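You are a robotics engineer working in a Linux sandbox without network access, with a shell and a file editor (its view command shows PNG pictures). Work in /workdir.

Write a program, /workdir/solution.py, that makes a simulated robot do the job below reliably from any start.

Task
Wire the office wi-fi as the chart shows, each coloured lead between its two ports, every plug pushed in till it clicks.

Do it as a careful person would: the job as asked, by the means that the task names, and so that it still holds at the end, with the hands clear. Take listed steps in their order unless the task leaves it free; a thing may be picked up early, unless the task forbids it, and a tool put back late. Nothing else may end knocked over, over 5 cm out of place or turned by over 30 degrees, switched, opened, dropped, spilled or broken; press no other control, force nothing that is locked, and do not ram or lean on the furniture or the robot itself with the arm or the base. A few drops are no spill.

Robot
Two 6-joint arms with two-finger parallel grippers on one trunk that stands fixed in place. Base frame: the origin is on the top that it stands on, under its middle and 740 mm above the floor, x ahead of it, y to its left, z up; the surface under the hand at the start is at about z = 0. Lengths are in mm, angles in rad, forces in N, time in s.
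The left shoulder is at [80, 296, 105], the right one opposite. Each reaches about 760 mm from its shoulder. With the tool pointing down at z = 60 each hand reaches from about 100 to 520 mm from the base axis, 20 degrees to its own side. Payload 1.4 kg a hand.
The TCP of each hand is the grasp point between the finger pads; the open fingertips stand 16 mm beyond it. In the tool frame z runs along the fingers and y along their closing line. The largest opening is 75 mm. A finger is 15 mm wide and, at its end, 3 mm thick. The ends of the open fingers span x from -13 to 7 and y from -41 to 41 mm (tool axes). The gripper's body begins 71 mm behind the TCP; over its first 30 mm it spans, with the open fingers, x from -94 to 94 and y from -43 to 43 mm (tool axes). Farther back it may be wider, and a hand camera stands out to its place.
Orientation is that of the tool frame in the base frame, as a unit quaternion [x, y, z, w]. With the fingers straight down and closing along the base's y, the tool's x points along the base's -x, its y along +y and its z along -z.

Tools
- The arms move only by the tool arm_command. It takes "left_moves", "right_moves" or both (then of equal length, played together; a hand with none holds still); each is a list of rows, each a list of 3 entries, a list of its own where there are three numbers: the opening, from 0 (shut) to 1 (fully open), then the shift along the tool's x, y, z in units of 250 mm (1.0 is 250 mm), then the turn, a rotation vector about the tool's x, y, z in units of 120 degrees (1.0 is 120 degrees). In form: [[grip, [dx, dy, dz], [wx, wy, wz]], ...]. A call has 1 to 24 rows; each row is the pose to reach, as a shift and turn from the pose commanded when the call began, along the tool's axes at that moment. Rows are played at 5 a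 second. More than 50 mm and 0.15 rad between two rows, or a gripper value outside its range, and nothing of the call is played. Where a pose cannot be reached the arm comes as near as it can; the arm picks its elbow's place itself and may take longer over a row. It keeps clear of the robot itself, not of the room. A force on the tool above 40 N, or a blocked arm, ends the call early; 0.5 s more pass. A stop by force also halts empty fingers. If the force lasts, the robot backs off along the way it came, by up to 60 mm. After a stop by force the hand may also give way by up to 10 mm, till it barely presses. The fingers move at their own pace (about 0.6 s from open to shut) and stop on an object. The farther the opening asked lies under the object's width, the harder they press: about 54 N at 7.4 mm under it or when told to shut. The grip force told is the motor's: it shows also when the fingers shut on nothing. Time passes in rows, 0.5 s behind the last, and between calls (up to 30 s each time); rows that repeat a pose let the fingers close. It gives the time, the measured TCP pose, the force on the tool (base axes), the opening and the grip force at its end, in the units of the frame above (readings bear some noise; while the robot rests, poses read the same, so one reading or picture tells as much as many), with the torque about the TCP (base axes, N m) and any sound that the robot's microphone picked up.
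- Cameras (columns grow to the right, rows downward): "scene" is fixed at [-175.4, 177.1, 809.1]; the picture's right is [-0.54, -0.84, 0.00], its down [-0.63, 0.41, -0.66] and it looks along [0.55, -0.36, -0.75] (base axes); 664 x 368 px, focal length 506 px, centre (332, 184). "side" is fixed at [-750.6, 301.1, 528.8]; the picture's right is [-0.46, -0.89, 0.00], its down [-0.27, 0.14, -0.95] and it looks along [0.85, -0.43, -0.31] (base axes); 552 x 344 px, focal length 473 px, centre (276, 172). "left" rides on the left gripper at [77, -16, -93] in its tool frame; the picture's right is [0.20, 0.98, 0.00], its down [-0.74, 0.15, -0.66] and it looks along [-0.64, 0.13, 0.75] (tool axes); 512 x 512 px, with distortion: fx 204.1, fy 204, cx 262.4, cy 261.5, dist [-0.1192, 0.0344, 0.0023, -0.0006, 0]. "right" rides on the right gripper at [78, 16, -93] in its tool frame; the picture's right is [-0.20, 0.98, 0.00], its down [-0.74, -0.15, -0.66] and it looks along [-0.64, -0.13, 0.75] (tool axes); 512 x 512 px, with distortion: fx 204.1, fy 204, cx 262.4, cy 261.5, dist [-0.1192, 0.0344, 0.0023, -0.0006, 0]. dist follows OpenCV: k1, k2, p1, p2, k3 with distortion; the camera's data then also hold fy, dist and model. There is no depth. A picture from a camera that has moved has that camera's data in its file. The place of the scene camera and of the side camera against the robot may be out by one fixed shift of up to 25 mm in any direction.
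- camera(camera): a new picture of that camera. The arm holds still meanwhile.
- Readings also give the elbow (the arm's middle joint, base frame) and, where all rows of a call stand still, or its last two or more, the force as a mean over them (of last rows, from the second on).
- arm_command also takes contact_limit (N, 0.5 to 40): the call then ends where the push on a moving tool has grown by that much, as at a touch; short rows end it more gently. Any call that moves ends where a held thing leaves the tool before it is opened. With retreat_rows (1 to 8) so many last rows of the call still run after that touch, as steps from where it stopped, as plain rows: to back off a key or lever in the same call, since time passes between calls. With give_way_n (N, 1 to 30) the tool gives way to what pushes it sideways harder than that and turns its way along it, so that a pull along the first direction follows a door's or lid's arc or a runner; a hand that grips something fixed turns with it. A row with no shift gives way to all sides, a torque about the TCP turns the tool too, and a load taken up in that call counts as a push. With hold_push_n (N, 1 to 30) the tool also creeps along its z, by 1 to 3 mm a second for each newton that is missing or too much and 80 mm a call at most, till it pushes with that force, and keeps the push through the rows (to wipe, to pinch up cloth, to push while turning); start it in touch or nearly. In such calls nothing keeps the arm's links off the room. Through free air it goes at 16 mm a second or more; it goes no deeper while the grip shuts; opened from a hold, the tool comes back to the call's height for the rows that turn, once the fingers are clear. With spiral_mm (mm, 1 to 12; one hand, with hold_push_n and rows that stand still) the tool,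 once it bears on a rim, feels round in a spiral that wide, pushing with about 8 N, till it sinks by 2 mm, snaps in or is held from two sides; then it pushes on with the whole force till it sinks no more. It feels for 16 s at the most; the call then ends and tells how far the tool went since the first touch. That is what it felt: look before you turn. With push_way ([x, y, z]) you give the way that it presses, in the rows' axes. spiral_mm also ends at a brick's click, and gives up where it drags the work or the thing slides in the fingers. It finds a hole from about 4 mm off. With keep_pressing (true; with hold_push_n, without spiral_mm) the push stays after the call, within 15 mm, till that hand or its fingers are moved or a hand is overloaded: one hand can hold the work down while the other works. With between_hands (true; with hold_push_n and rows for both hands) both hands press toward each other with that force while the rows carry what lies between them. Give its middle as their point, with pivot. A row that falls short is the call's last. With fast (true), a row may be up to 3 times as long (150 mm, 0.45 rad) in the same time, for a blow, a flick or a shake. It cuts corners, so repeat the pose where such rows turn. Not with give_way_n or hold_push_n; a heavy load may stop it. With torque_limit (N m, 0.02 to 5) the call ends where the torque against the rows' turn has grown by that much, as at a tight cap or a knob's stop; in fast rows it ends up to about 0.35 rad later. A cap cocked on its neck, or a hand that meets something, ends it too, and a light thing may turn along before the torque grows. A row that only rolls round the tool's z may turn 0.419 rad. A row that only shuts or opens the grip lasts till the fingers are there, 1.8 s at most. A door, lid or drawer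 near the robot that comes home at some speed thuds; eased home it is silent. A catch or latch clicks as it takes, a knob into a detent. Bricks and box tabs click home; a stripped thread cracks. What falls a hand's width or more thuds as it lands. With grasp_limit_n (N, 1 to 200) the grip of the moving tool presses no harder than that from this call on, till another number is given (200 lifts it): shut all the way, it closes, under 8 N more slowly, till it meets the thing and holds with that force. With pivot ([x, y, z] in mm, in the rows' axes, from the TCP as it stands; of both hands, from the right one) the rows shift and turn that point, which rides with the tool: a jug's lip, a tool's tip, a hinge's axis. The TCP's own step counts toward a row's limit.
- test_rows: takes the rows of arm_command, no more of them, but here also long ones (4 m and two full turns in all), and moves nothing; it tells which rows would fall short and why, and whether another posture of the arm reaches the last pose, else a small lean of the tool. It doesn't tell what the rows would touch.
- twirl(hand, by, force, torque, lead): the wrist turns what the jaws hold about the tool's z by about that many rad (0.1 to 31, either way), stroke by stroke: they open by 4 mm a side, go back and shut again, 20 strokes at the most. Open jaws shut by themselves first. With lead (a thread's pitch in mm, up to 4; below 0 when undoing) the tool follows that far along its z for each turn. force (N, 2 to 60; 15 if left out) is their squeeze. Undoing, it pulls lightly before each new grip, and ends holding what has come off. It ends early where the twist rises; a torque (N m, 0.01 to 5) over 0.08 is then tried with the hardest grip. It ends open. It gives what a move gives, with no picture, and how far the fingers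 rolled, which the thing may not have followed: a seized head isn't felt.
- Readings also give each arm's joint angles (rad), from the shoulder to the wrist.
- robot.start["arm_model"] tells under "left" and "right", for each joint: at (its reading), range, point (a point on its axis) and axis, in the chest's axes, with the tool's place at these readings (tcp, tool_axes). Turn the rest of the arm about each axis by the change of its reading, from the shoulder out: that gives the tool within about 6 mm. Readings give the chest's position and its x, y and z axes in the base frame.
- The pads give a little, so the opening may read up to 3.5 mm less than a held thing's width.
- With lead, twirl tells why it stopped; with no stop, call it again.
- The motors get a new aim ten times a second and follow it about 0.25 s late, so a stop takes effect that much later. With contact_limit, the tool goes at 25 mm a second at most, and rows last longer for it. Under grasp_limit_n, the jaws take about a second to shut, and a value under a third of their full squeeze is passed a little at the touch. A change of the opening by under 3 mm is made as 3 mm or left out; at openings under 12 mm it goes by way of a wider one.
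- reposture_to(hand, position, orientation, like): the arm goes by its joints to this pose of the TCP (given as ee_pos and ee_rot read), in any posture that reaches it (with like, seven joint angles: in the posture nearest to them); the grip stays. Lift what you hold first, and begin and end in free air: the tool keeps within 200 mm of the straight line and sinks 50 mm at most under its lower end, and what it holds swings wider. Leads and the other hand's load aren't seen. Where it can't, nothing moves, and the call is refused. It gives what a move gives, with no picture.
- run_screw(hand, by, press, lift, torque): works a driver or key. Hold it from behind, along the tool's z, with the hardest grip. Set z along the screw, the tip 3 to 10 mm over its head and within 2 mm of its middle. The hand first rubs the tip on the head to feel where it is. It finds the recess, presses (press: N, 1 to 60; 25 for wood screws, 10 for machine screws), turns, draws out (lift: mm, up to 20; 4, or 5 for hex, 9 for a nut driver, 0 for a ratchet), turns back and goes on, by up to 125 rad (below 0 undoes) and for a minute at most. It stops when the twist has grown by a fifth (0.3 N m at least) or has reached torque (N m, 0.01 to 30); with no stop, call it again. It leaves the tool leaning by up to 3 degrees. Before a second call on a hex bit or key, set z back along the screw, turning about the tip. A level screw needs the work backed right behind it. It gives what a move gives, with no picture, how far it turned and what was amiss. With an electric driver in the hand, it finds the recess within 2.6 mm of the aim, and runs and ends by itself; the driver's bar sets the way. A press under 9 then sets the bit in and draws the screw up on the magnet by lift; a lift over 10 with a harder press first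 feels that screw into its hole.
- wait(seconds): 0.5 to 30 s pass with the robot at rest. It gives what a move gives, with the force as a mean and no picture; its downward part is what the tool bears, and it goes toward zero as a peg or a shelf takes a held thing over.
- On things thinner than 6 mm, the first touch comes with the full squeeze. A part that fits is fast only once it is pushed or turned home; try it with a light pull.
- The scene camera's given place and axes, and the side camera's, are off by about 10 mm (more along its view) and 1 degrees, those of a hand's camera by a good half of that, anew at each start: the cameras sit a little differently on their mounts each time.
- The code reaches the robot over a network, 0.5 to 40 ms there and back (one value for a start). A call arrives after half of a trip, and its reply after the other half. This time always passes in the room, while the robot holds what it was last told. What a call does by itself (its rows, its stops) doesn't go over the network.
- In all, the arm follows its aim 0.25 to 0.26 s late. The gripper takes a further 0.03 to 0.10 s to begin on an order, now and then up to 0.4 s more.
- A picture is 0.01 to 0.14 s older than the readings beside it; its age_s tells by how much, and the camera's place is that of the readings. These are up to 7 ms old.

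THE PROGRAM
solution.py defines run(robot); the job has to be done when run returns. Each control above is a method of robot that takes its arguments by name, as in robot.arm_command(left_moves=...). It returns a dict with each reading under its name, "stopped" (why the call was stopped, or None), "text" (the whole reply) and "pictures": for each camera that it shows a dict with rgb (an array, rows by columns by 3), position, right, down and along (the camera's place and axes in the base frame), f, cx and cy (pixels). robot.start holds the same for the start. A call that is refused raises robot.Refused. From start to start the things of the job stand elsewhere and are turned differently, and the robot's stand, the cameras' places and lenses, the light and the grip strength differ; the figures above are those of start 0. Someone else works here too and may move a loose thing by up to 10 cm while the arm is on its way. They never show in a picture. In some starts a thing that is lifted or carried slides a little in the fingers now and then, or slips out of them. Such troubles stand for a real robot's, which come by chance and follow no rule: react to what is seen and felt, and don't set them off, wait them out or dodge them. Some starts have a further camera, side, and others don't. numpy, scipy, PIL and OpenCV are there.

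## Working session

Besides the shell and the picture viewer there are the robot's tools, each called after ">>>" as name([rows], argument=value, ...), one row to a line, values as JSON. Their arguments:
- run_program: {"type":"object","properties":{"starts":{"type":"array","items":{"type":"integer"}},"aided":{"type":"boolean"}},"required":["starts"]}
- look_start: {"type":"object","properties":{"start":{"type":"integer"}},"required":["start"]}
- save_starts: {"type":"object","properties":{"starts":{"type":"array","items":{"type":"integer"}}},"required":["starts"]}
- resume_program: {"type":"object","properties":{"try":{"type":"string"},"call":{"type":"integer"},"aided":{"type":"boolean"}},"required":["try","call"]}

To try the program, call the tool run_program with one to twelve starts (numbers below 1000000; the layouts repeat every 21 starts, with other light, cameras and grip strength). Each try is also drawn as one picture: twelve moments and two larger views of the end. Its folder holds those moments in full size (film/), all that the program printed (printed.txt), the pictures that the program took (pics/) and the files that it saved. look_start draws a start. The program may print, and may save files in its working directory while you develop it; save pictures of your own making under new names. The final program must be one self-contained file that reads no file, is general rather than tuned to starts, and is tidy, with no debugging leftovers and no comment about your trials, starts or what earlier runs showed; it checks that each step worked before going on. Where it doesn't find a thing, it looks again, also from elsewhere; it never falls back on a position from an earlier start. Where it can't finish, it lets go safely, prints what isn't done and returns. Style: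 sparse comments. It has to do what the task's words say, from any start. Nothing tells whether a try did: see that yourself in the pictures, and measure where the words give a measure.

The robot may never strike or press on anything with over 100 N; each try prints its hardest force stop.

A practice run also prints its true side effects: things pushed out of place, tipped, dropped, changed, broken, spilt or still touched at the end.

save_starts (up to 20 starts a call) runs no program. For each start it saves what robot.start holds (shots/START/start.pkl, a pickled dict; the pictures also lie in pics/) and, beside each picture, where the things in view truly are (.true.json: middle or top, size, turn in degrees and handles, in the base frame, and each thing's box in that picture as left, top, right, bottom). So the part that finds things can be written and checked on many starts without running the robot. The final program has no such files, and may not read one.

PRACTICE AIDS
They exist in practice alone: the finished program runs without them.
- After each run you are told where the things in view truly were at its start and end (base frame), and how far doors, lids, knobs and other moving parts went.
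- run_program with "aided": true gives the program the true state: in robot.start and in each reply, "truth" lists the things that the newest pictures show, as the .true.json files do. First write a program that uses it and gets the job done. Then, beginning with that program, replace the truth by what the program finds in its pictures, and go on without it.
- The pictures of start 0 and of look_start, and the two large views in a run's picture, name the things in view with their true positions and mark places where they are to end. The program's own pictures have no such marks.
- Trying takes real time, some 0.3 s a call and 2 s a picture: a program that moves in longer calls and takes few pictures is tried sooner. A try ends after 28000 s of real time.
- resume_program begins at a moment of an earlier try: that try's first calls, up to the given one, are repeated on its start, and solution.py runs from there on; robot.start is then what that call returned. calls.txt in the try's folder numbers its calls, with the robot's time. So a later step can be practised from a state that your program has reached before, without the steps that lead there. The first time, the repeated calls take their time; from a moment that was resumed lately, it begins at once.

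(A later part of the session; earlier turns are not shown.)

```bash
cd /workdir; cat src/h_job.py
```

```text
# ---------------------------------------------------------------- plugging in

# Where the tip feels for the socket in turn: sideways and upward from where it is thought to be.
SEARCH = [(0, 0), (0, 0), (0, -2), (0, 2), (-1.8, 0), (1.8, 0), (0, 4), (0, -4), (-3.2, 0), (3.2, 0)]
# The pushes that follow one another till the plug clicks: force, and its swing sideways and nose down in degrees.
PUSHES = [(24, (0, 0)), (26, (0, 3.5)), (26, (0, -3.5)), (27, (3, 0)), (27, (-3, 0)), (28, (0, 7)), (28, (0, -7))]


def circles(n, r0, r1):
    a = np.arange(n) * np.pi / 3
    return np.linspace(r0, r1, n)[:, None] * np.c_[np.cos(a), np.sin(a)]


class Insertion:
    """Brings a held plug home in a port. Depths count from the box's face to the plug's tip."""

    def __init__(self, hand, colour, S, G):
        self.hand, self.arm, self.S, self.G, self.tip = hand, hand.arm, S, G, SHAPES[colour].tip
        # As the arm pushes, the tip creeps down and, on the far side, outward.
        self.mouth = apply(S, (HALF_BODY, 0, 0)) + [-1.1 * (S[0, 3] > 0), 0, 0.6]
        self.home, self.trim = self.tip - HALF_BODY, np.zeros(3)
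        self.arm.clicked = False

    def tool(self, depth, offset=(0, 0), swing=(0, 0)):
        tip = heading(self.mouth + [offset[0], depth, offset[1]], swing[0], 0, -swing[1])
        return tip @ frame(self.S[:3, :3]) @ shift(-self.tip, 0, 0) @ self.G

    def command(self, depth, force, offset=(0, 0), swing=(0, 0)):
        point = self.mouth + [0, depth, 0]
        return shift(*self.trim) @ self.hand.pushing(self.tool(depth, offset, swing), point, np.array([0, force, 0.0]))

    @property
    def depth(self):
        return apply(self.hand.pose @ inv(self.G), (self.tip, 0, 0))[1]

    def play(self, commands, step):
        self.arm.play(self.arm.rows(commands, step))
        note('      tip', apply(self.hand.pose @ inv(self.G), (self.tip, 0, 0)) - self.mouth, 'ang', Rotation.from_matrix((inv(self.S) @ self.hand.pose @ inv(self.G))[:3, :3]).as_euler('ZYX', degrees=True), 'trim', self.trim)  #D
        if self.arm.width < 8:
            raise Setback('the plug slipped out')

    def stand_off(self):
        """Stops just before the socket; shrinking circles centre the joints in their friction, and the sag is trimmed out."""
        for _ in range(2):
            self.play([self.command(-6, 0, c) for c in circles(13, 3, 0)], 10)
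            sag = self.arm.aim[:3, 3] - self.arm.pose[:3, 3]
            if norm(sag) > 6:
                return
            change, self.trim = norm(sag - self.trim), sag
            if change < 2.5:
                return

    def feel(self, offset):
        """Circles on the face with a light push, then pushes on; true if the tip went in."""
        path = [self.command(0, 1.5, offset + c) for c in circles(15, 2.8, 0.5)]
        path += [self.command(depth, force, offset) for depth, force in ((2, 2.5), (4, 4), (6, 7), (7, 10), (7, 10), (7, 5), (7, 0.5), (7, 0.3))]
        self.play(path, 45)
        return self.depth > 2.4

    def press(self, pushes):
        """Firm pushes till the plug clicks; they end early if its tip turns out not to be in the socket."""
        for k, (force, swing) in enumerate(pushes):
            if self.arm.clicked or self.depth < (2.4 if k < 2 else 4):
                break
            forces = np.r_[np.linspace(2, force, 6), force, np.linspace(force, 0.5, 6)[1:], 0.3]
            depth = min(self.home - 2, self.depth + 4)
            self.play([self.command(depth, f, swing=swing) for f in forces], 48)
            note('  pressed', force, swing)  #D
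        return self.arm.clicked

    def back_out(self):
        """Draws the plug out; false if it holds."""
        for force in (2, 6, 11):
            depth = self.depth
            pull = [self.command(depth - 2, -force, swing=c) for c in circles(7, 2, 0)] if max(depth, force) > 2 else []
            self.play(pull + [self.command(min(depth, 2) - 10, 0)] * 2, 30)
            if self.depth < 0:
                return True
        return False


# ---------------------------------------------------------------- the job

SWEEP = [np.array([x, y]) for x in (-260, -120, 20, 160, 300) for y in (-70, -210)]
# The steps: a lead, and how many of its plugs are left loose. Red goes first unless yellow lies across it.
RED_FIRST, YELLOW_FIRST = [('red', 1), ('yellow', 1), ('yellow', 0)], [('yellow', 1), ('yellow', 0), ('red', 1)]
LATER_STEPS = [('red', 0), ('green', 1), ('blue', 1), ('blue', 0), ('green', 0)]
# A twisted cord keeps its plug rolled on the desk; the fingers then try these tilts.
ROLLS = (28, -28, 48, -48)
ROUNDS, TRIES = 3, 8


class Pick:
    """A loose plug at P, with its grip and its port; G is the tool's pose in the plug's frame once it is held."""

    def __init__(self, colour, port, P, grip, surround):
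        self.colour, self.port, self.P, self.grip, self.surround, self.G = colour, port, P, grip, surround, None
        self.cornerwise = False

    @property
    def crowded(self):
        return self.grip.on_cord or self.surround.crowding(apply(lying(self.P), self.grip.footprint())) > 0.3


class Job:
    def __init__(self, arm, calibration):
        self.arm, self.hand = arm, Hand(arm, calibration)
        self.fixed_blocks = list(self.hand.blocks)
        self.seated, self.fresh, self.held, self.surplus = {}, list(calibration.views), None, False
        self.seats, self.doubted = {port: seat(port) for port in PORTS}, set()
        self.spots = {colour: [] for colour in CHART}
        self.failures, self.lays = {colour: [] for colour in CHART}, dict.fromkeys(CHART, 0)
        self.random = np.random.default_rng(0)
        for colour in CHART:
            for _, P in sorted((found for view in self.fresh for found in find_plugs(view, colour)), key=first):
                if all(norm(P[:2, 3] - spot) > 15 for spot in self.spots[colour]):
                    self.spots[colour].append(P[:2, 3])
        note('spots', self.spots)  #D
        self.order = (YELLOW_FIRST if lies_across(self.fresh, 'yellow', 'red') else RED_FIRST) + LATER_STEPS
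        self.things_moved()

    def things_moved(self):
        for view in self.fresh:
            view.forget()
        self.fresh = []

    def set_seated(self, port, colour, doubted=False):
        self.seated.pop(port, None)
        if colour is not None:
            self.seated[port] = colour
        (self.doubted.add if doubted else self.doubted.discard)(port)
        xs = [PORTS[name][0] for name in self.seated]
        self.hand.blocks = self.fixed_blocks + [(x - 9, -42, 0, x + 9, 0, PORT_Z + 8) for x in xs]

    def open_ports(self, colour):
        return [port for port in CHART[colour] if port not in self.seated]

    def hold(self, pick, G=None):
        self.held, self.hand.load = pick, np.zeros((0, 3))
        if pick is not None:
            pick.G = G
            ends = np.linspace(BOOT_END, SHAPES[pick.colour].tip, 6)
            self.hand.load = apply(inv(G), np.vstack([cuboid(a, b, 6, 5) for a, b in ends.reshape(-1, 2)]))

    def look(self):
        plugs = [(colour, self.seats[port]) for port, colour in self.seated.items()]
        if self.held:
            plugs.append((self.held.colour, self.hand.pose @ inv(self.held.G)))
        view = self.hand.look([body for colour, P in plugs for body in outline_bodies(colour, P)])
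        keep(view, self)  #D
        self.fresh.append(view)
        if len(self.fresh) > 4:
            self.fresh.pop(0).forget()
        return view

    def look_at(self, spot, earlier=None):
        for T in islice(viewpoints(self.hand, spot, earlier), 0, 24, 8):
            try:
                self.hand.travel(T, VIEWING_OPENING)
                return self.look()
            except Setback as setback:  #D
                note('  viewpoint:', setback)  #D
            except Setback:
                continue
        return None

    def locate(self, colour):
        """The lead's loose plugs, and the pictures from close above that show them."""
        def meeting(spots):
            return np.mean([spot for spot in spots[:2] if norm(spot - spots[0]) < 90], 0)

        known, middle = self.spots[colour], np.array([np.mean([PORTS[port][0] for port in CHART[colour]]), -100])
        queue = [meeting(known)] + [spot for spot in known[1:] if norm(spot - known[0]) >= 90] if known else []
        for spot in queue + sorted(SWEEP, key=lambda spot: norm(spot - middle)):
            views = [self.look_at(spot)]
            sightings = [P for _, P in find_plugs(views[0], colour)] if views[0] else []
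            note('  found', colour, 'near', spot, [np.r_[P[:3, 3], yaw_of(P)] for P in sightings])  #D
            if not sightings:
                continue
            there = meeting([P[:2, 3] for P in sightings])
            for _ in range(1 if norm(there - spot) < 45 else 2):
                view = self.look_at(there, views[-1])
                if view:
                    views.append(view)
                    sightings = [P for _, P in find_plugs(view, colour)] + sightings
            plugs = confirm_plugs(views[-2:], colour, sightings)
            if plugs:
                self.spots[colour] = [P[:2, 3] for P in plugs] + [s for s in known if norm(s - there) > 120][:1]
                return plugs, views[-2:]
        raise Setback('no loose plug found')

    def choose(self, colour):
        """Which plug to take, and how. The far port comes first; plugs that lie side by side keep their sides."""
        (plugs, views), ports = self.locate(colour), self.open_ports(colour)
        self.surplus = len(plugs) > len(ports)
        if len(plugs) == len(ports) == 2:
            leftward = plugs[0][:2, 1] + plugs[1][:2, 1]
            plugs.sort(key=lambda P: (P[:2, 3] @ leftward) * np.sign(PORTS[ports[0]][0]))
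        leans, failures, picks = port_leans(self.hand, ports[0]), self.failures[colour], []
        for k, P in enumerate(plugs):
            tried = [pick.grip for pick in failures if norm(pick.P[:2, 3] - P[:2, 3]) < 15]
            beneath = any(norm(Q[:2, 3] - P[:2, 3]) < 40 and Q[2, 3] > P[2, 3] + 2.5 for Q in plugs)
            # The wrist cannot turn through the direction of the arm's base, and the other way round makes a loop.
            looping = abs(wound(colour, P) - self.hand.azimuth(P[:2, 3])) > 180

            def penalty(grip, tried=tried, looping=looping):
                alike = sum((abs(other.station - grip.station) < 10) + (other.bearing == grip.bearing) for other in tried)
                return 0.25 * alike + 0.9 * (looping and abs(grip.turn) < 90) + 0.03 * min(len(failures), 4) * self.random.random()

            cord = follow_cord(views, colour, P)
            surround = Surround(views, colour, P)
            cost, grip = choose_grip(self.hand, surround, P, grip_options(leans, cord), penalty)
            note('  option', P[:3, 3], round(yaw_of(P)), ports[0], round(float(cost), 2), 'cord', len(cord), grip and (grip.direct, grip.bearing, round(grip.opening), grip.aside))  #D
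            picks.append((cost + 0.2 * k + 0.6 * beneath, Pick(colour, ports[0], P, grip, surround)))
        return min(picks, key=first)[1]

    def look_again(self, pick):
        """Checks and refines the plug's place from just over it."""
        grip, view = pick.grip, self.look()
        if grip.on_cord:
            pick.P = lying(pick.P)
            strip = apply(pick.P @ grip.place, [[(x, y, 0) for x in range(-6, 7, 3)] for y in range(-6, 7)])
            if np.nan_to_num(view.values(tint(view, pick.colour), strip), nan=0.5).mean(1).max() < 0.4:
                raise Setback('the cord is not where it was seen')
            return
        seen, doubts = refit(self.fresh[-3:], pick.colour, pick.P)
        yaw, pitch, _ = Rotation.from_matrix(seen[:3, :3]).as_euler('ZYX', degrees=True)
        note('  refit', seen[:3, 3], Rotation.from_matrix(seen[:3, :3]).as_euler('ZYX', degrees=True), 'doubt', doubts)  #D
        if doubts[-1] > 0.36 or norm(seen[:2, 3] - pick.P[:2, 3]) > 9:
            raise Setback('the plug is not where it was seen')
        flat = abs(pitch) < 4 and seen[2, 3] < LYING_Z + 1.5
        pick.P = lying(seen) if flat else heading(seen[:3, 3], yaw, np.clip(pitch, -12, 12))

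    def shut_on(self, pick, T):
        """Lowers the fingers to T and shuts them; by how much they stay wider than on the plug alone."""
        if self.hand.reach(T, shift(0, 0, 18) @ T) > 7:
            raise Setback('the fingers met something on their way down')
        self.hand.grip(0)
        note('  gripped', numbers_of(pick.grip.held(pick.P, self.hand.pose)), 'asked', numbers_of(pick.grip.pose), 'width', self.arm.width)  #D
        if self.arm.width < 1.0:
            raise Setback('the fingers shut on nothing')
        spare = self.arm.width + 1.2 - (3.3 if pick.grip.on_cord else 2 * SHAPES[pick.colour].half_width)
        if spare > 1.5 and pick.crowded:
            raise Setback('something else is between the fingers')
        return spare

    def take(self, pick):
        """Takes hold of the plug; true if it sits in the fingers as a port needs it."""
        hand = self.hand
        hand.travel(HOVER @ lying(pick.P) @ pick.grip.pose, pick.grip.opening, 55)
        self.look_again(pick)
        poses = [T for T in map(pick.grip.at, (pick.P, lying(pick.P))) if hand.fits(T, pick.grip.opening, 0, 0.0)]
        if not poses:
            raise Setback('no room for the hand at the plug')
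        spare = self.shut_on(pick, poses[0])
        pick.cornerwise = SHAPES[pick.colour].barrel and 3.5 < spare < 5.5
        for grip in map(pick.grip.rolled, ROLLS):
            T = grip.at(lying(pick.P))
            if not grip.direct or abs(spare) < 0.9 or pick.cornerwise:
                break
            if hand.fits(T, grip.opening, 2) and hand.fits(HOVER @ T, grip.opening, 2, 0.03):
                hand.grip(grip.opening)
                hand.move(shift(0, 0, 18) @ hand.pose)
                pick.grip = grip
                spare = self.shut_on(pick, T)
        self.hold(pick, pick.grip.held(pick.P, hand.pose))
        square = pick.grip.direct and (abs(spare) < 0.9 or pick.cornerwise)
        if pick.crowded and not square:
            hand.grip(0, LIGHT_SQUEEZE)
        return square

    def draw_clear(self, pick):
        """Draws the plug back along its cord till nothing is over it."""
        hand, width = self.hand, self.arm.width
        for back in (0, 15, 30, 50, 75):
            T = shift(*(-back * (lying(pick.P) @ pick.grip.place)[:3, 0] + [0, 0, 4])) @ hand.pose
            if all(hand.clearance(shift(0, 0, up) @ T, width) > 0 for up in (0, 12, 24, 36, 48)) and hand.solve(T) is not None:
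                if back:
                    hand.move(T)
                break
        if pick.grip.on_cord:
            hand.load = np.zeros((0, 3))

    def lay_down(self, pick, least):
        """Lays the held plug on a free place, at least so far from where it was taken; farther if it keeps springing back."""
        hand, ports, origin, lays = self.hand, CHART[pick.colour], pick.P[:2, 3], self.lays[pick.colour] % 4
        goal = np.array([PORTS[pick.port][0], -110])
        anchors = [np.array([PORTS[port][0], -50]) for port in ports if port in self.seated]
        span = abs(PORTS[ports[0]][0] - PORTS[ports[1]][0]) + 70

        def extra(spots):
            costs = norm(spots - goal, axis=1) * (1 + lays) / 700 + np.maximum(30 + 35 * lays - norm(spots - origin, axis=1), 0) * lays / 200
            costs += 0.1 * min(len(self.failures[pick.colour]), 4) * self.random.random(len(spots))
            for other in self.spots[pick.colour]:
                costs += np.maximum(1 - norm(spots - other, axis=1) / 50, 0)
            for anchor in anchors:
                costs[norm(spots - anchor, axis=1) > max(span, norm(origin - anchor))] = np.inf
            return np.where(norm(spots - origin, axis=1) < least, np.inf, costs)

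        Q = choose_spot(hand, pick.surround, pick.colour, pick.P, pick.G, port_leans(hand, pick.port)[0], extra)
        if Q is None:
            raise Setback('no free place for the plug')
        hand.travel(shift(0, 0, 15) @ Q @ pick.G, floor=45)
        hand.reach(shift(0, 0, 0.5) @ Q @ pick.G)
        self.spots[pick.colour].insert(0, Q[:2, 3])
        self.lays[pick.colour] += 1
        self.let_go(HOVER @ Q @ pick.G)

    def let_go(self, away):
        self.hand.grip(self.arm.width + 11 if self.arm.opening == 0 else self.arm.opening)
        self.hold(None)
        self.things_moved()
        self.hand.move(away)
        self.arm.regain()

    def check_hold(self, insertion):
        """Takes in how the plug has slid in the fingers; false if the hand then has no room at the port."""
        pick, view = self.held, self.look()
        G = inv(held_slip(view, pick.colour, view.tool @ inv(pick.G))) @ pick.G
        poses = [insertion.S @ shift(-out, 0, 0) @ G for out in (0, 25)]
        if not (LEAST_LEAN < numbers_of(G)[4] < MOST_LEAN and all(self.hand.solve(T, 0.0) is not None for T in poses)):
            self.hold(pick, shift(0, 0, 4) @ pick.G)
            return False
        self.hold(pick, G)
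        moved, insertion.G = norm(log6(inv(G) @ insertion.G) * [1, 1, 1, 30, 30, 30]), G
        if moved > 2.5:
            insertion.stand_off()
        return True

    def plug_in(self, pick):
        S = plan_seat(self.hand, pick.port, pick.G)[1]
        if S is None:
            raise Setback('the port is out of reach')
        insertion = Insertion(self.hand, pick.colour, S, pick.G)
        self.hand.travel(insertion.tool(-22))
        self.seats[pick.port], entries = S, 0
        for k, offset in enumerate(SEARCH):
            insertion.stand_off()
            if k in (0, 2, 6) and not pick.cornerwise and not self.check_hold(insertion):
                break
            if insertion.feel(np.array(offset)):
                note('  captured', pick.colour, pick.port, 'try', k)  #D
                entries += 1
                if insertion.press(PUSHES) or insertion.depth >= 4 or entries == 3:
                    break
        if not self.arm.clicked and insertion.back_out():
            raise Setback('the plug did not go home')
        self.leave(insertion, pick, self.arm.clicked)

    def leave(self, insertion, pick, sure):
        note('  SEATED', pick.colour, pick.port, self.arm.clicked)  #D
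        self.set_seated(pick.port, pick.colour, not sure)
        self.lays[pick.colour] = 0
        self.let_go(self.hand.eased(insertion.S @ LEAVING @ insertion.G))

    def push_home(self, colour, port, out):
        """Presses a plug that sits in its port. One that isn't known to be latched has to click, or is plugged in anew."""
        hand, S, latched = self.hand, self.seats[port], port in self.seated
        grip, P = Grip(-7, port_leans(hand, port)[0], opening=30), heading((S[0, 3], -70, LYING_Z), 90)
        hand.travel(hand.eased(S @ shift(-out, 0, 0) @ LEAVING @ grip.pose), grip.opening)
        self.look()
        pick = Pick(colour, port, P, grip, Surround(self.fresh[-2:], colour, P))
        if hand.reach(S @ shift(-out, 0, 0) @ grip.pose) > 7:
            raise Setback('the fingers met something on their way down')
        hand.grip(0, SLOW_SQUEEZE)
        hand.grip(0)
        self.hold(pick, grip.pose)
        insertion = Insertion(hand, colour, S, grip.pose)
        if insertion.press(PUSHES[:2] if latched else PUSHES) or latched:
            self.leave(insertion, pick, True)
        elif insertion.back_out():
            self.plug_in(pick)
        else:
            self.leave(insertion, pick, False)

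    def gaps(self, colour, port):
        """How far the plug stands out from its port, in the last picture and then in new ones."""
        spot, view = np.array([PORTS[port][0], -10]), self.fresh[-1] if self.fresh else None
        for k in range(4):
            if k:
                view = self.look_at(spot + [20, 0], view)
            if view and len(view.points) and norm(view.C[:2, 3] - spot) < (175 if k else 125) and view.C[2, 3] > 80:
                view.hidden = view.hand
                gap = standing_out(view, colour, self.seats[port])
                if gap is not None:
                    yield gap

    def inspect(self, ports):
        """Looks whether the plugs in these ports are home and presses the doubtful ones; the leads with a plug out."""
        leads = set()
        for port in sorted(ports, key=lambda name: PORTS[name][0]):
            colour = next(c for c in CHART if port in CHART[c])
            gaps = self.gaps(colour, port)
            gap = next(gaps, None)
            if gap is not None and gap > HOME_GAP and port in self.seated:
                gap = min(gap, next(gaps, gap))
            note('  INSPECT', port, gap, port in self.seated)  #D
            if gap is None:
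                continue
            if gap > WIDEST_GAP:
                self.set_seated(port, None)
                leads.add(colour)
            if gap < np.inf and (gap > HOME_GAP or port in self.doubted or port not in self.seated):
                self.doubted.add(port)
                self.attempt(self.push_home, colour, port, max(gap, 0))
        return leads

    def make_sure(self):
        """A tug can unlatch a plug and leave it in its port, so after a pop the lead's plugs are pressed again."""
        if self.arm.popped or self.surplus:
            tugged = self.inspect(list(self.seated)) or CHART
            self.doubted |= {port for port, colour in self.seated.items() if self.arm.popped and colour in tugged}
        self.inspect(list(self.doubted))
        self.arm.popped = self.surplus = False

    def recover(self):
        """Puts down what the fingers hold, and lifts the hand."""
        hand, pick = self.hand, self.held
        if pick and self.arm.width > 1.0 and hand.pose[2, 3] > 30:
            if pick.surround:
                try:
                    return self.lay_down(pick, 0)
                except Setback:
                    pass
            hand.travel(shift(0, 0, 1) @ lying(pick.P) @ pick.G, floor=45)
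            self.spots[pick.colour].insert(0, pick.P[:2, 3])
        elif pick:
            self.spots[pick.colour].insert(0, (hand.pose @ inv(pick.G))[:2, 3])
        return self.let_go(hand.place(hand.raised(self.arm.aimed_joints(), 60)))

    def attempt(self, action, *arguments):
        """Runs an action; after a setback the hand ends empty and false is returned."""
        try:
            action(*arguments)
            return True
        except (Setback, np.linalg.LinAlgError, cv2.error) as setback:
            print(f'Setback: {setback}.')
            note('SETBACK', setback)  #D
        try:
            self.recover()
        except Setback as setback:
            print(f'Setback in putting down: {setback}.')
            note('SETBACK in recovery', setback)  #D
            self.hand.grip(max(self.arm.opening, self.arm.width + 8))
            self.hold(None)
        return False

    def handle(self, pick):
        square = self.take(pick)
        self.spots[pick.colour] = [spot for spot in self.spots[pick.colour] if norm(spot - pick.P[:2, 3]) > 12]
        self.draw_clear(pick)
        if square:
            self.plug_in(pick)
        else:
            self.lay_down(pick, 30)

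    def step(self, colour):
        """Plugs in one plug of the lead, or lays one ready for that."""
        pick = self.choose(colour)
        if pick.grip is None:
            self.attempt(self.draw_off, colour, pick.P[:2, 3])
        elif not self.attempt(self.handle, pick):
            self.failures[colour].append(pick)
        pick.surround = None

    def draw_off(self, colour, spot):
        """Pinches a lead where it lies free, lightly enough for it to slide, and draws it away from a spot."""
        hand, P = self.hand, heading((*spot, LYING_Z), 0)
        inward = np.array([np.clip(spot[0], -150, 200), -150]) - spot
        there = spot + inward * min(1, 100 / (norm(inward) + 1)) + self.random.uniform(-40, 40, 2)
        self.look_at(there, self.look_at(there))
        if len(self.fresh) < 2:
            raise Setback('the cord cannot be seen')
        surround = Surround(self.fresh[-2:], colour, P)
        pinches = [option for option in grip_options([], lying_cord(self.fresh, colour, P)) if option[1].on_cord]
        grip = choose_grip(hand, surround, P, pinches, lambda _: 0.1 * self.random.random())[1]
        if grip is None:
            raise Setback('the cord lies out of reach')
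        note('  pinch', spot, grip.bearing, (P @ grip.place)[:3, 3])  #D
        self.take(Pick(colour, None, P, grip, surround))
        self.hold(None)
        self.spots[colour].insert(0, spot + grip.place[:2, 3])
        self.doubted |= set(CHART[colour]) & set(self.seated)
        away = np.degrees(np.arctan2(grip.place[1, 3], grip.place[0, 3]))
        ends = [shift(*apply(heading((0, 0, 0), away + turn), (length, 0, 8))) @ hand.pose for length in (80, 50) for turn in (0, -30, 30)]
        T = next((T for T in ends if hand.fits(T, 15, 12) and hand.fits(HOVER @ T, 15, 12)), shift(0, 0, 30) @ hand.pose)
        hand.move(shift(0, 0, 8) @ hand.pose, T, shift(0, 0, -6) @ T, step=8)
        self.let_go(HOVER @ T)

    def clear_mast(self):
        """No lead is to be left lying against the robot."""
        mast, radius = self.hand.base[:2, 3], POSTS[0, 2]
        for _ in range(4):
            self.hand.travel(tool_pose((*(mast + (110, 55)), 85), 165, 0), 20)
            view = self.look()
            views = [view, self.look_at(mast + (110, 20), view) or view]
            foot = find_foot(views, mast, radius)
            note('  foot', mast, foot)  #D
            colour = next((colour for colour in CHART if lies_against(views, colour, foot, radius)), None)
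            if colour is None:
                return
            self.attempt(self.draw_off, colour, foot)
        print('A lead still lies against the mast.')

    def wire(self, colour, left):
        """Plugs the lead in till only so many of its plugs are loose."""
        for _ in range(TRIES):
            if len(self.open_ports(colour)) <= left:
                return
            note('STEP', colour)  #D
            found = self.attempt(self.step, colour)
            self.make_sure()
            if not found and self.inspect(self.open_ports(colour)) and len(self.open_ports(colour)) > left:
                if not self.attempt(self.draw_off, colour, np.array([PORTS[self.open_ports(colour)[0]][0], 0.0])):
                    return

    def work(self):
        for _ in range(ROUNDS):
            for colour, left in self.order:
                self.wire(colour, left)
            if not self.open_ports('red'):
                self.attempt(self.clear_mast)
            self.inspect(PORTS)
            self.make_sure()
            if len(self.seated) == len(PORTS) and not self.doubted:
                return

    def park(self):
        self.hand.travel(tool_pose((20, -140, 150), 70, 15), FULL_OPENING)


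def run(robot):
    robot = Spy(robot)  #D
    arm = Arm(robot)
    calibration = survey(arm)
    if calibration is None:
        print('Not done: the router was not found; no lead is plugged in.')
        return
    [keep(view, None) for view in calibration.views]  #D
    job = Job(arm, calibration)
    guarded(job)  #D
    #F job.work()
    #F job.attempt(job.park)
    missing = [port for port in PORTS if port not in job.seated]
    print('Not done: no plug is home in ' + ', '.join(missing) + '.' if missing else 'All four leads are plugged in.')
```

```bash
cd /workdir; cp final_v1.py solution.py; ls runs | tr '\n' ' ' | fold -w 200; echo; cd tools; cat st.py | head -40; python ww.py '0*_start{6,48,69,111,132}' 2>/dev/null | head; cat ww.py
```

```text
003_start0 004_start0 004_start12 004_start19 005_start0 006_start0 007_start0 008_start0 009_start0 010_start0 010_start1 010_start2 011_start0 011_start1 011_start2 011_start3 011_start4 011_start5 
012_start2 013_start0 013_start2 014_start0 014_start1 014_start3 014_start4 014_start6 014_start7 015_start23 015_start26 015_start29 015_start30 015_start31 015_start32 015_start33 015_start34 015_s
tart35 015_start36 015_start37 015_start38 016_start35 017_start42 017_start45 017_start46 017_start48 017_start49 017_start50 017_start51 017_start52 017_start53 017_start54 017_start58 017_start59 0
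18_start60 018_start61 018_start62 018_start63 018_start66 018_start67 018_start70 018_start71 018_start72 018_start80 019_start64 019_start65 019_start68 019_start69 019_start73 019_start74 019_start
75 019_start76 019_start77 019_start78 019_start79 019_start87 020_start75 021_start75 022_start69 023_start69 024_start69 025_start69 026_start100 026_start101 026_start102 026_start103 026_start104 
026_start105 026_start106 026_start107 026_start108 026_start109 026_start110 026_start111 027_start112 027_start113 027_start114 027_start115 027_start116 027_start117 027_start118 027_start119 027_s
tart120 027_start121 027_start122 027_start123 028_start117 028_start122 028_start123 029_start123 030_start124 030_start125 030_start126 030_start127 030_start128 030_start129 030_start130 030_start1
31 030_start132 030_start138 030_start143 030_start144 031_start147 031_start153 031_start159 031_start164 031_start168 031_start174 031_start180 031_start185 
# compact story with positions: st.py RUN [from colour]
import sys,re
num=lambda s:[float(v) for v in re.findall(r'-?\d+\.?\d*(?:e-?\d+)?',s)]
L=open('/workdir/runs/'+sys.argv[1]+'/notes.txt').read().split('\n'); out=[];v=0;on=len(sys.argv)<3
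for l in L:
    if ' view ' in l: v=int(l.split('view')[1].split()[0])
    if 'STEP' in l:
        on|=len(sys.argv)>2 and sys.argv[2] in l
        if on: out.append('| '+l.split()[-1][0].upper()+str(v+1))
    if not on: continue
    if 'refit' in l: n=num(l.split('refit')[1]); out.append('(%d,%d,%d)%d'%(*n[:3],n[3]))
    elif 'gripped' in l: n=num(l.split('asked')[1]); out.append('g%d/%d w%d'%(n[0],abs(n[3]),n[-1]))
    elif '  spot [' in l: n=num(l.split('spot')[1]); out.append('>(%d,%d)%d/%d'%(*n[:3],n[4]))
    elif 'SEATED' in l: out.append('OK' if 'True' in l else 'held?')
    elif 'SETBACK' in l: out.append('!'+l.split('SETBACK')[1][1:22].replace('the ',''))
    elif 'heard' in l and 'pop' in l: out.append('POP')
    elif 'pinch' in l: out.append('pinch')
print(' '.join(out)[:int(sys.argv[3]) if len(sys.argv)>3 else 900])
import sys,glob,re,numpy as np
wrap=lambda a:(a+180)%360-180
az=lambda x,y:np.degrees(np.arctan2(y+335,x+96))
num=lambda s:[float(v) for v in re.findall(r'-?\d+\.?\d*(?:e-?\d+)?',s)]
for pat in sys.argv[1:]:
  for d in sorted(glob.glob('/workdir/runs/'+pat)):
    try: L=open(d+'/notes.txt').read().split('\n')
    except: continue
    out=[];col=None;h=None;bad=False
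    for l in L:
        if 'STEP' in l: col=l.split()[-1];h=None
        elif 'refit' in l and col:
            v=num(l.split('refit')[1]);x,y=v[:2];mid=160 if col in('green','blue') else 20
            h=mid+wrap(v[3]-mid);p=(x,y)
        elif '  spot [' in l and h is not None:
            v=num(l.split('spot')[1]);r=mid+wrap(v[4]-mid)
            w=abs(h+wrap(v[4]-h)-az(*v[:2]))>180
            out.append('%s%s(%d,%d)%d>(%d,%d)%d'%('*'*int(w),col[0].upper(),*p,h,*v[:2],h+wrap(v[4]-h)));bad|=w;h=None
        elif 'SEATED' in l and h is not None:
            w=abs(h-az(*p))>180
            if w or out and out[-1].lstrip('*')[0]==col[0].upper(): out.append('%s%s%d!'%('*'*int(w),col[0].lower(),h))
            bad|=w;h=None
    n=int(d.split('start')[1])
    if bad: print(d.split('/')[-1],'L%d'%(n%21),' '.join(o for o in out if o.lstrip('*')[0].upper() in {k[1].upper() for k in out if k[0]=='*'})[:330])
```

```bash
cd /workdir/tools; for r in 014_start6 017_start48 019_start69 026_start111 030_start132 031_start153 031_start174; do echo "== $r"; python st.py $r green 1100; done; python ww.py '02[6-9]*' '030*'
```

```text
== 014_start6
| G30 (156,-142,6)-155 g0/180 w12 >(306,-232)-43/-73 | G34 (262,-239,7)-87 g-11/8 w12 OK | B43 (99,-39,6)175 g-11/16 w12 OK | B49 (124,-75,6)169 g-11/16 w12 OK | G55 (210,-271,5)-101 g-10/16 w12 !plug did not go h >(315,-256)-63/-63 | G69 (269,-205,6)27 g-11/0 w16 g-11/0 w12 OK
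== 017_start48
| G35 (156,-142,7)-156 g0/180 w13 >(306,-232)-44/-73 | G39 (270,-241,6)-83 g-12/8 w12 OK | B46 (91,-76,6)-176 g-9/24 w13 OK | B52 (104,-34,6)172 g-11/24 w12 OK | G58 (87,-217,4)-117 g0/180 w13 >(207,-232)-44/-63 | G63 (64,-225,4)-132 g0/180 w13 >(19,-90)128/158 | G73 (60,-200,5)-137 g0/180 w13 >(210,-245)-48/-68 | G78 (135,-261,3)-83 g-11/8 w12 OK
== 019_start69
| G35 (157,-142,7)-156 g0/180 w12 >(307,-232)-44/-73 | G39 (267,-237,7)-85 g-12/8 w12 OK | B46 (99,-38,6)176 g-11/16 w12 OK | B52 (119,-75,6)168 g-11/16 w12 OK | G58 (212,-270,5)-101 g-11/16 w12 !plug did not go h >(317,-255)-63/-63 POP | G73 (317,-253,4)-44 g-11/0 w12 OK | B87 (279,-285,5)-29 g-11/0 w12 OK
== 026_start111
| G35 (157,-142,7)-156 g0/180 w13 >(307,-232)-44/-73 | G39 (262,-240,6)-87 g-12/8 w13 OK | B46 (99,-38,6)175 g-11/16 w13 OK | B52 (117,-75,5)168 g-11/16 w12 OK | G58 (227,-276,5)-97 g-10/8 w13 !plug did not go h >(317,-261)-64/-64 | G64 (303,-215,4)11 g-11/0 w12 OK
== 030_start132
| G27 (156,-142,7)-156 g0/180 w13 >(306,-232)-44/-73 | G30 (261,-238,6)-87 g-12/8 w13 OK | B35 (98,-39,6)176 g-11/16 w13 OK | B39 (117,-75,6)168 g-11/16 w13 OK | G43 (222,-273,5)-99 g-11/16 w13 !plug did not go h >(312,-258)-66/-66 POP | G58 (314,-292,6)-31 g-11/8 w13 OK | B71 (205,-108,7)96 g-19/180 w12 >(295,-123)94/74 | B75 (256,-80,2)113 !fingers met somet | B78 (209,-33,6)59 g-11/0 w12 OK | B86 (238,-53,9)101 !fingers met somet | B89 !fingers met somet | B98 (215,-65,6)-64 !fingers met somet | B101 !cord is not where | B104 (207,-59,6)107 g-10/0 w13 POP OK held? held? held? | B123 !cord lies out of  | B128 !cord lies out of  | B132 !cord lies out of  | G136 (196,-53,7)73 g-12/0 w12 OK | B149 (128,5,10)108 !plug is not where | B152 pinch !cord is not where | B160 pinch !cord is not where | B165 pinch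 !cord is not where | B173 pinch !cord is not where | B181 pinch !cord is not where | B189 pinch !cord is not where | B196 pinch !cord is not where !no free way
== 031_start153
| G26 (156,-141,7)-156 g0/180 w12 >(6,-66)133/162 | G29 (5,-71,6)157 g-12/0 w12 OK | B33 (104,-42,7)163 g-11/8 w12 OK | B37 (144,-86,7)163 g-11/16 w13 OK | G42 !no loose plug found pinch !cord is not where !no free way | G65 !no loose plug found pinch !cord is not where !no free way | G88 !no loose plug found pinch !cord is not where !no free way
== 031_start174
| G26 (156,-142,7)-156 g0/180 w12 >(6,-67)133/162 | G29 (5,-69,6)155 g-12/0 w12 OK | B33 (105,-41,7)163 g-11/8 w13 OK | B37 (143,-89,7)160 g-10/8 w13 OK | G42 (144,-264,4)-143 g0/180 w10 >(114,-114)116/145 | G46 (79,-151,6)149 g-11/8 w10 >(94,-91)131/131 | G53 (56,-154,7)158 g-11/8 w11 >(116,-79)124/124 | G62 (72,-126,7)144 g-11/0 w11 >(132,-81)117/117 | G66 (81,-120,7)143 g-11/0 w11 g-11/0 w10 >(51,-120)119/138 | G70 (41,-131,6)149 g-11/0 w11 >(41,-101)141/141 | G73 (41,-107,7)139 g-11/0 w11 >(131,-77)103/103 | G76 (68,-139,7)156 g-11/8 w11 >(128,-79)125/125 | G88 (82,-136,7)152 g-10/0 w11 >(52,-121)108/137 | G92 (52,-125,6)141 g-11/0 w11 >(22,-95)140/140 | G95 (39,-112,6)139 g-11/0 w11 >(144,-82)97/97 | G98 (75,-127,7)144 g-11/0 w11 >(15,-82)144/144 | G102 (45,-113,7)138 g-11/0 w11 >(15,-98)141/141 | G106 (35,-121,7)146 g-11/0 w11 >(50,-91)135/135 | G109 (50,-92,6)129 g-11/0 w11 >(155,-77)89/89 | G112 (122,-83,9)87 g12/0 w10 >(17,-98)139/129 | G125 (39,-115,8)136 g-11/0 w11 >(99,-70)125/115 | G128 (86,-80,7)102 g-11/0 w11 g-11/0 w10 >(146,-80)80/80 | G131 (90,-87,8)101 g-10/24 w10 
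026_start101 L17 *B(117,-39)200>(252,-174)281 *b293! *B(25,-192)231>(160,-252)291 *b293!
026_start105 L0 *B(103,-63)214>(253,-138)292 *b273! B(-15,-58)220>(-30,-88)198 B(-52,-122)219>(-52,-92)189 *B(-72,-108)210>(77,-168)296 *b290!
026_start111 L6 *G(157,-142)203>(307,-232)287 *g272! *G(227,-276)262>(317,-261)296 g11!
028_start122 L17 *G(-24,-190)214>(125,-250)293 *g286! *B(126,-63)198>(276,-213)285 B(115,-42)191>(40,-57)186 *B(41,-58)191>(191,-178)289 *b294! G(49,-211)205>(19,-76)149 g184!
030_start126 L0 *B(103,-63)214>(178,-123)276 *B(158,-149)267>(233,-134)305 *b279! *B(43,-227)266>(118,-212)305 *b297!
030_start132 L6 *G(156,-142)204>(306,-232)287 *g272! *G(222,-273)260>(312,-258)294 *g328!
030_start143 L17 *B(116,-40)199>(251,-175)281 *b292! *B(26,-189)231>(161,-249)291 *b293!
```

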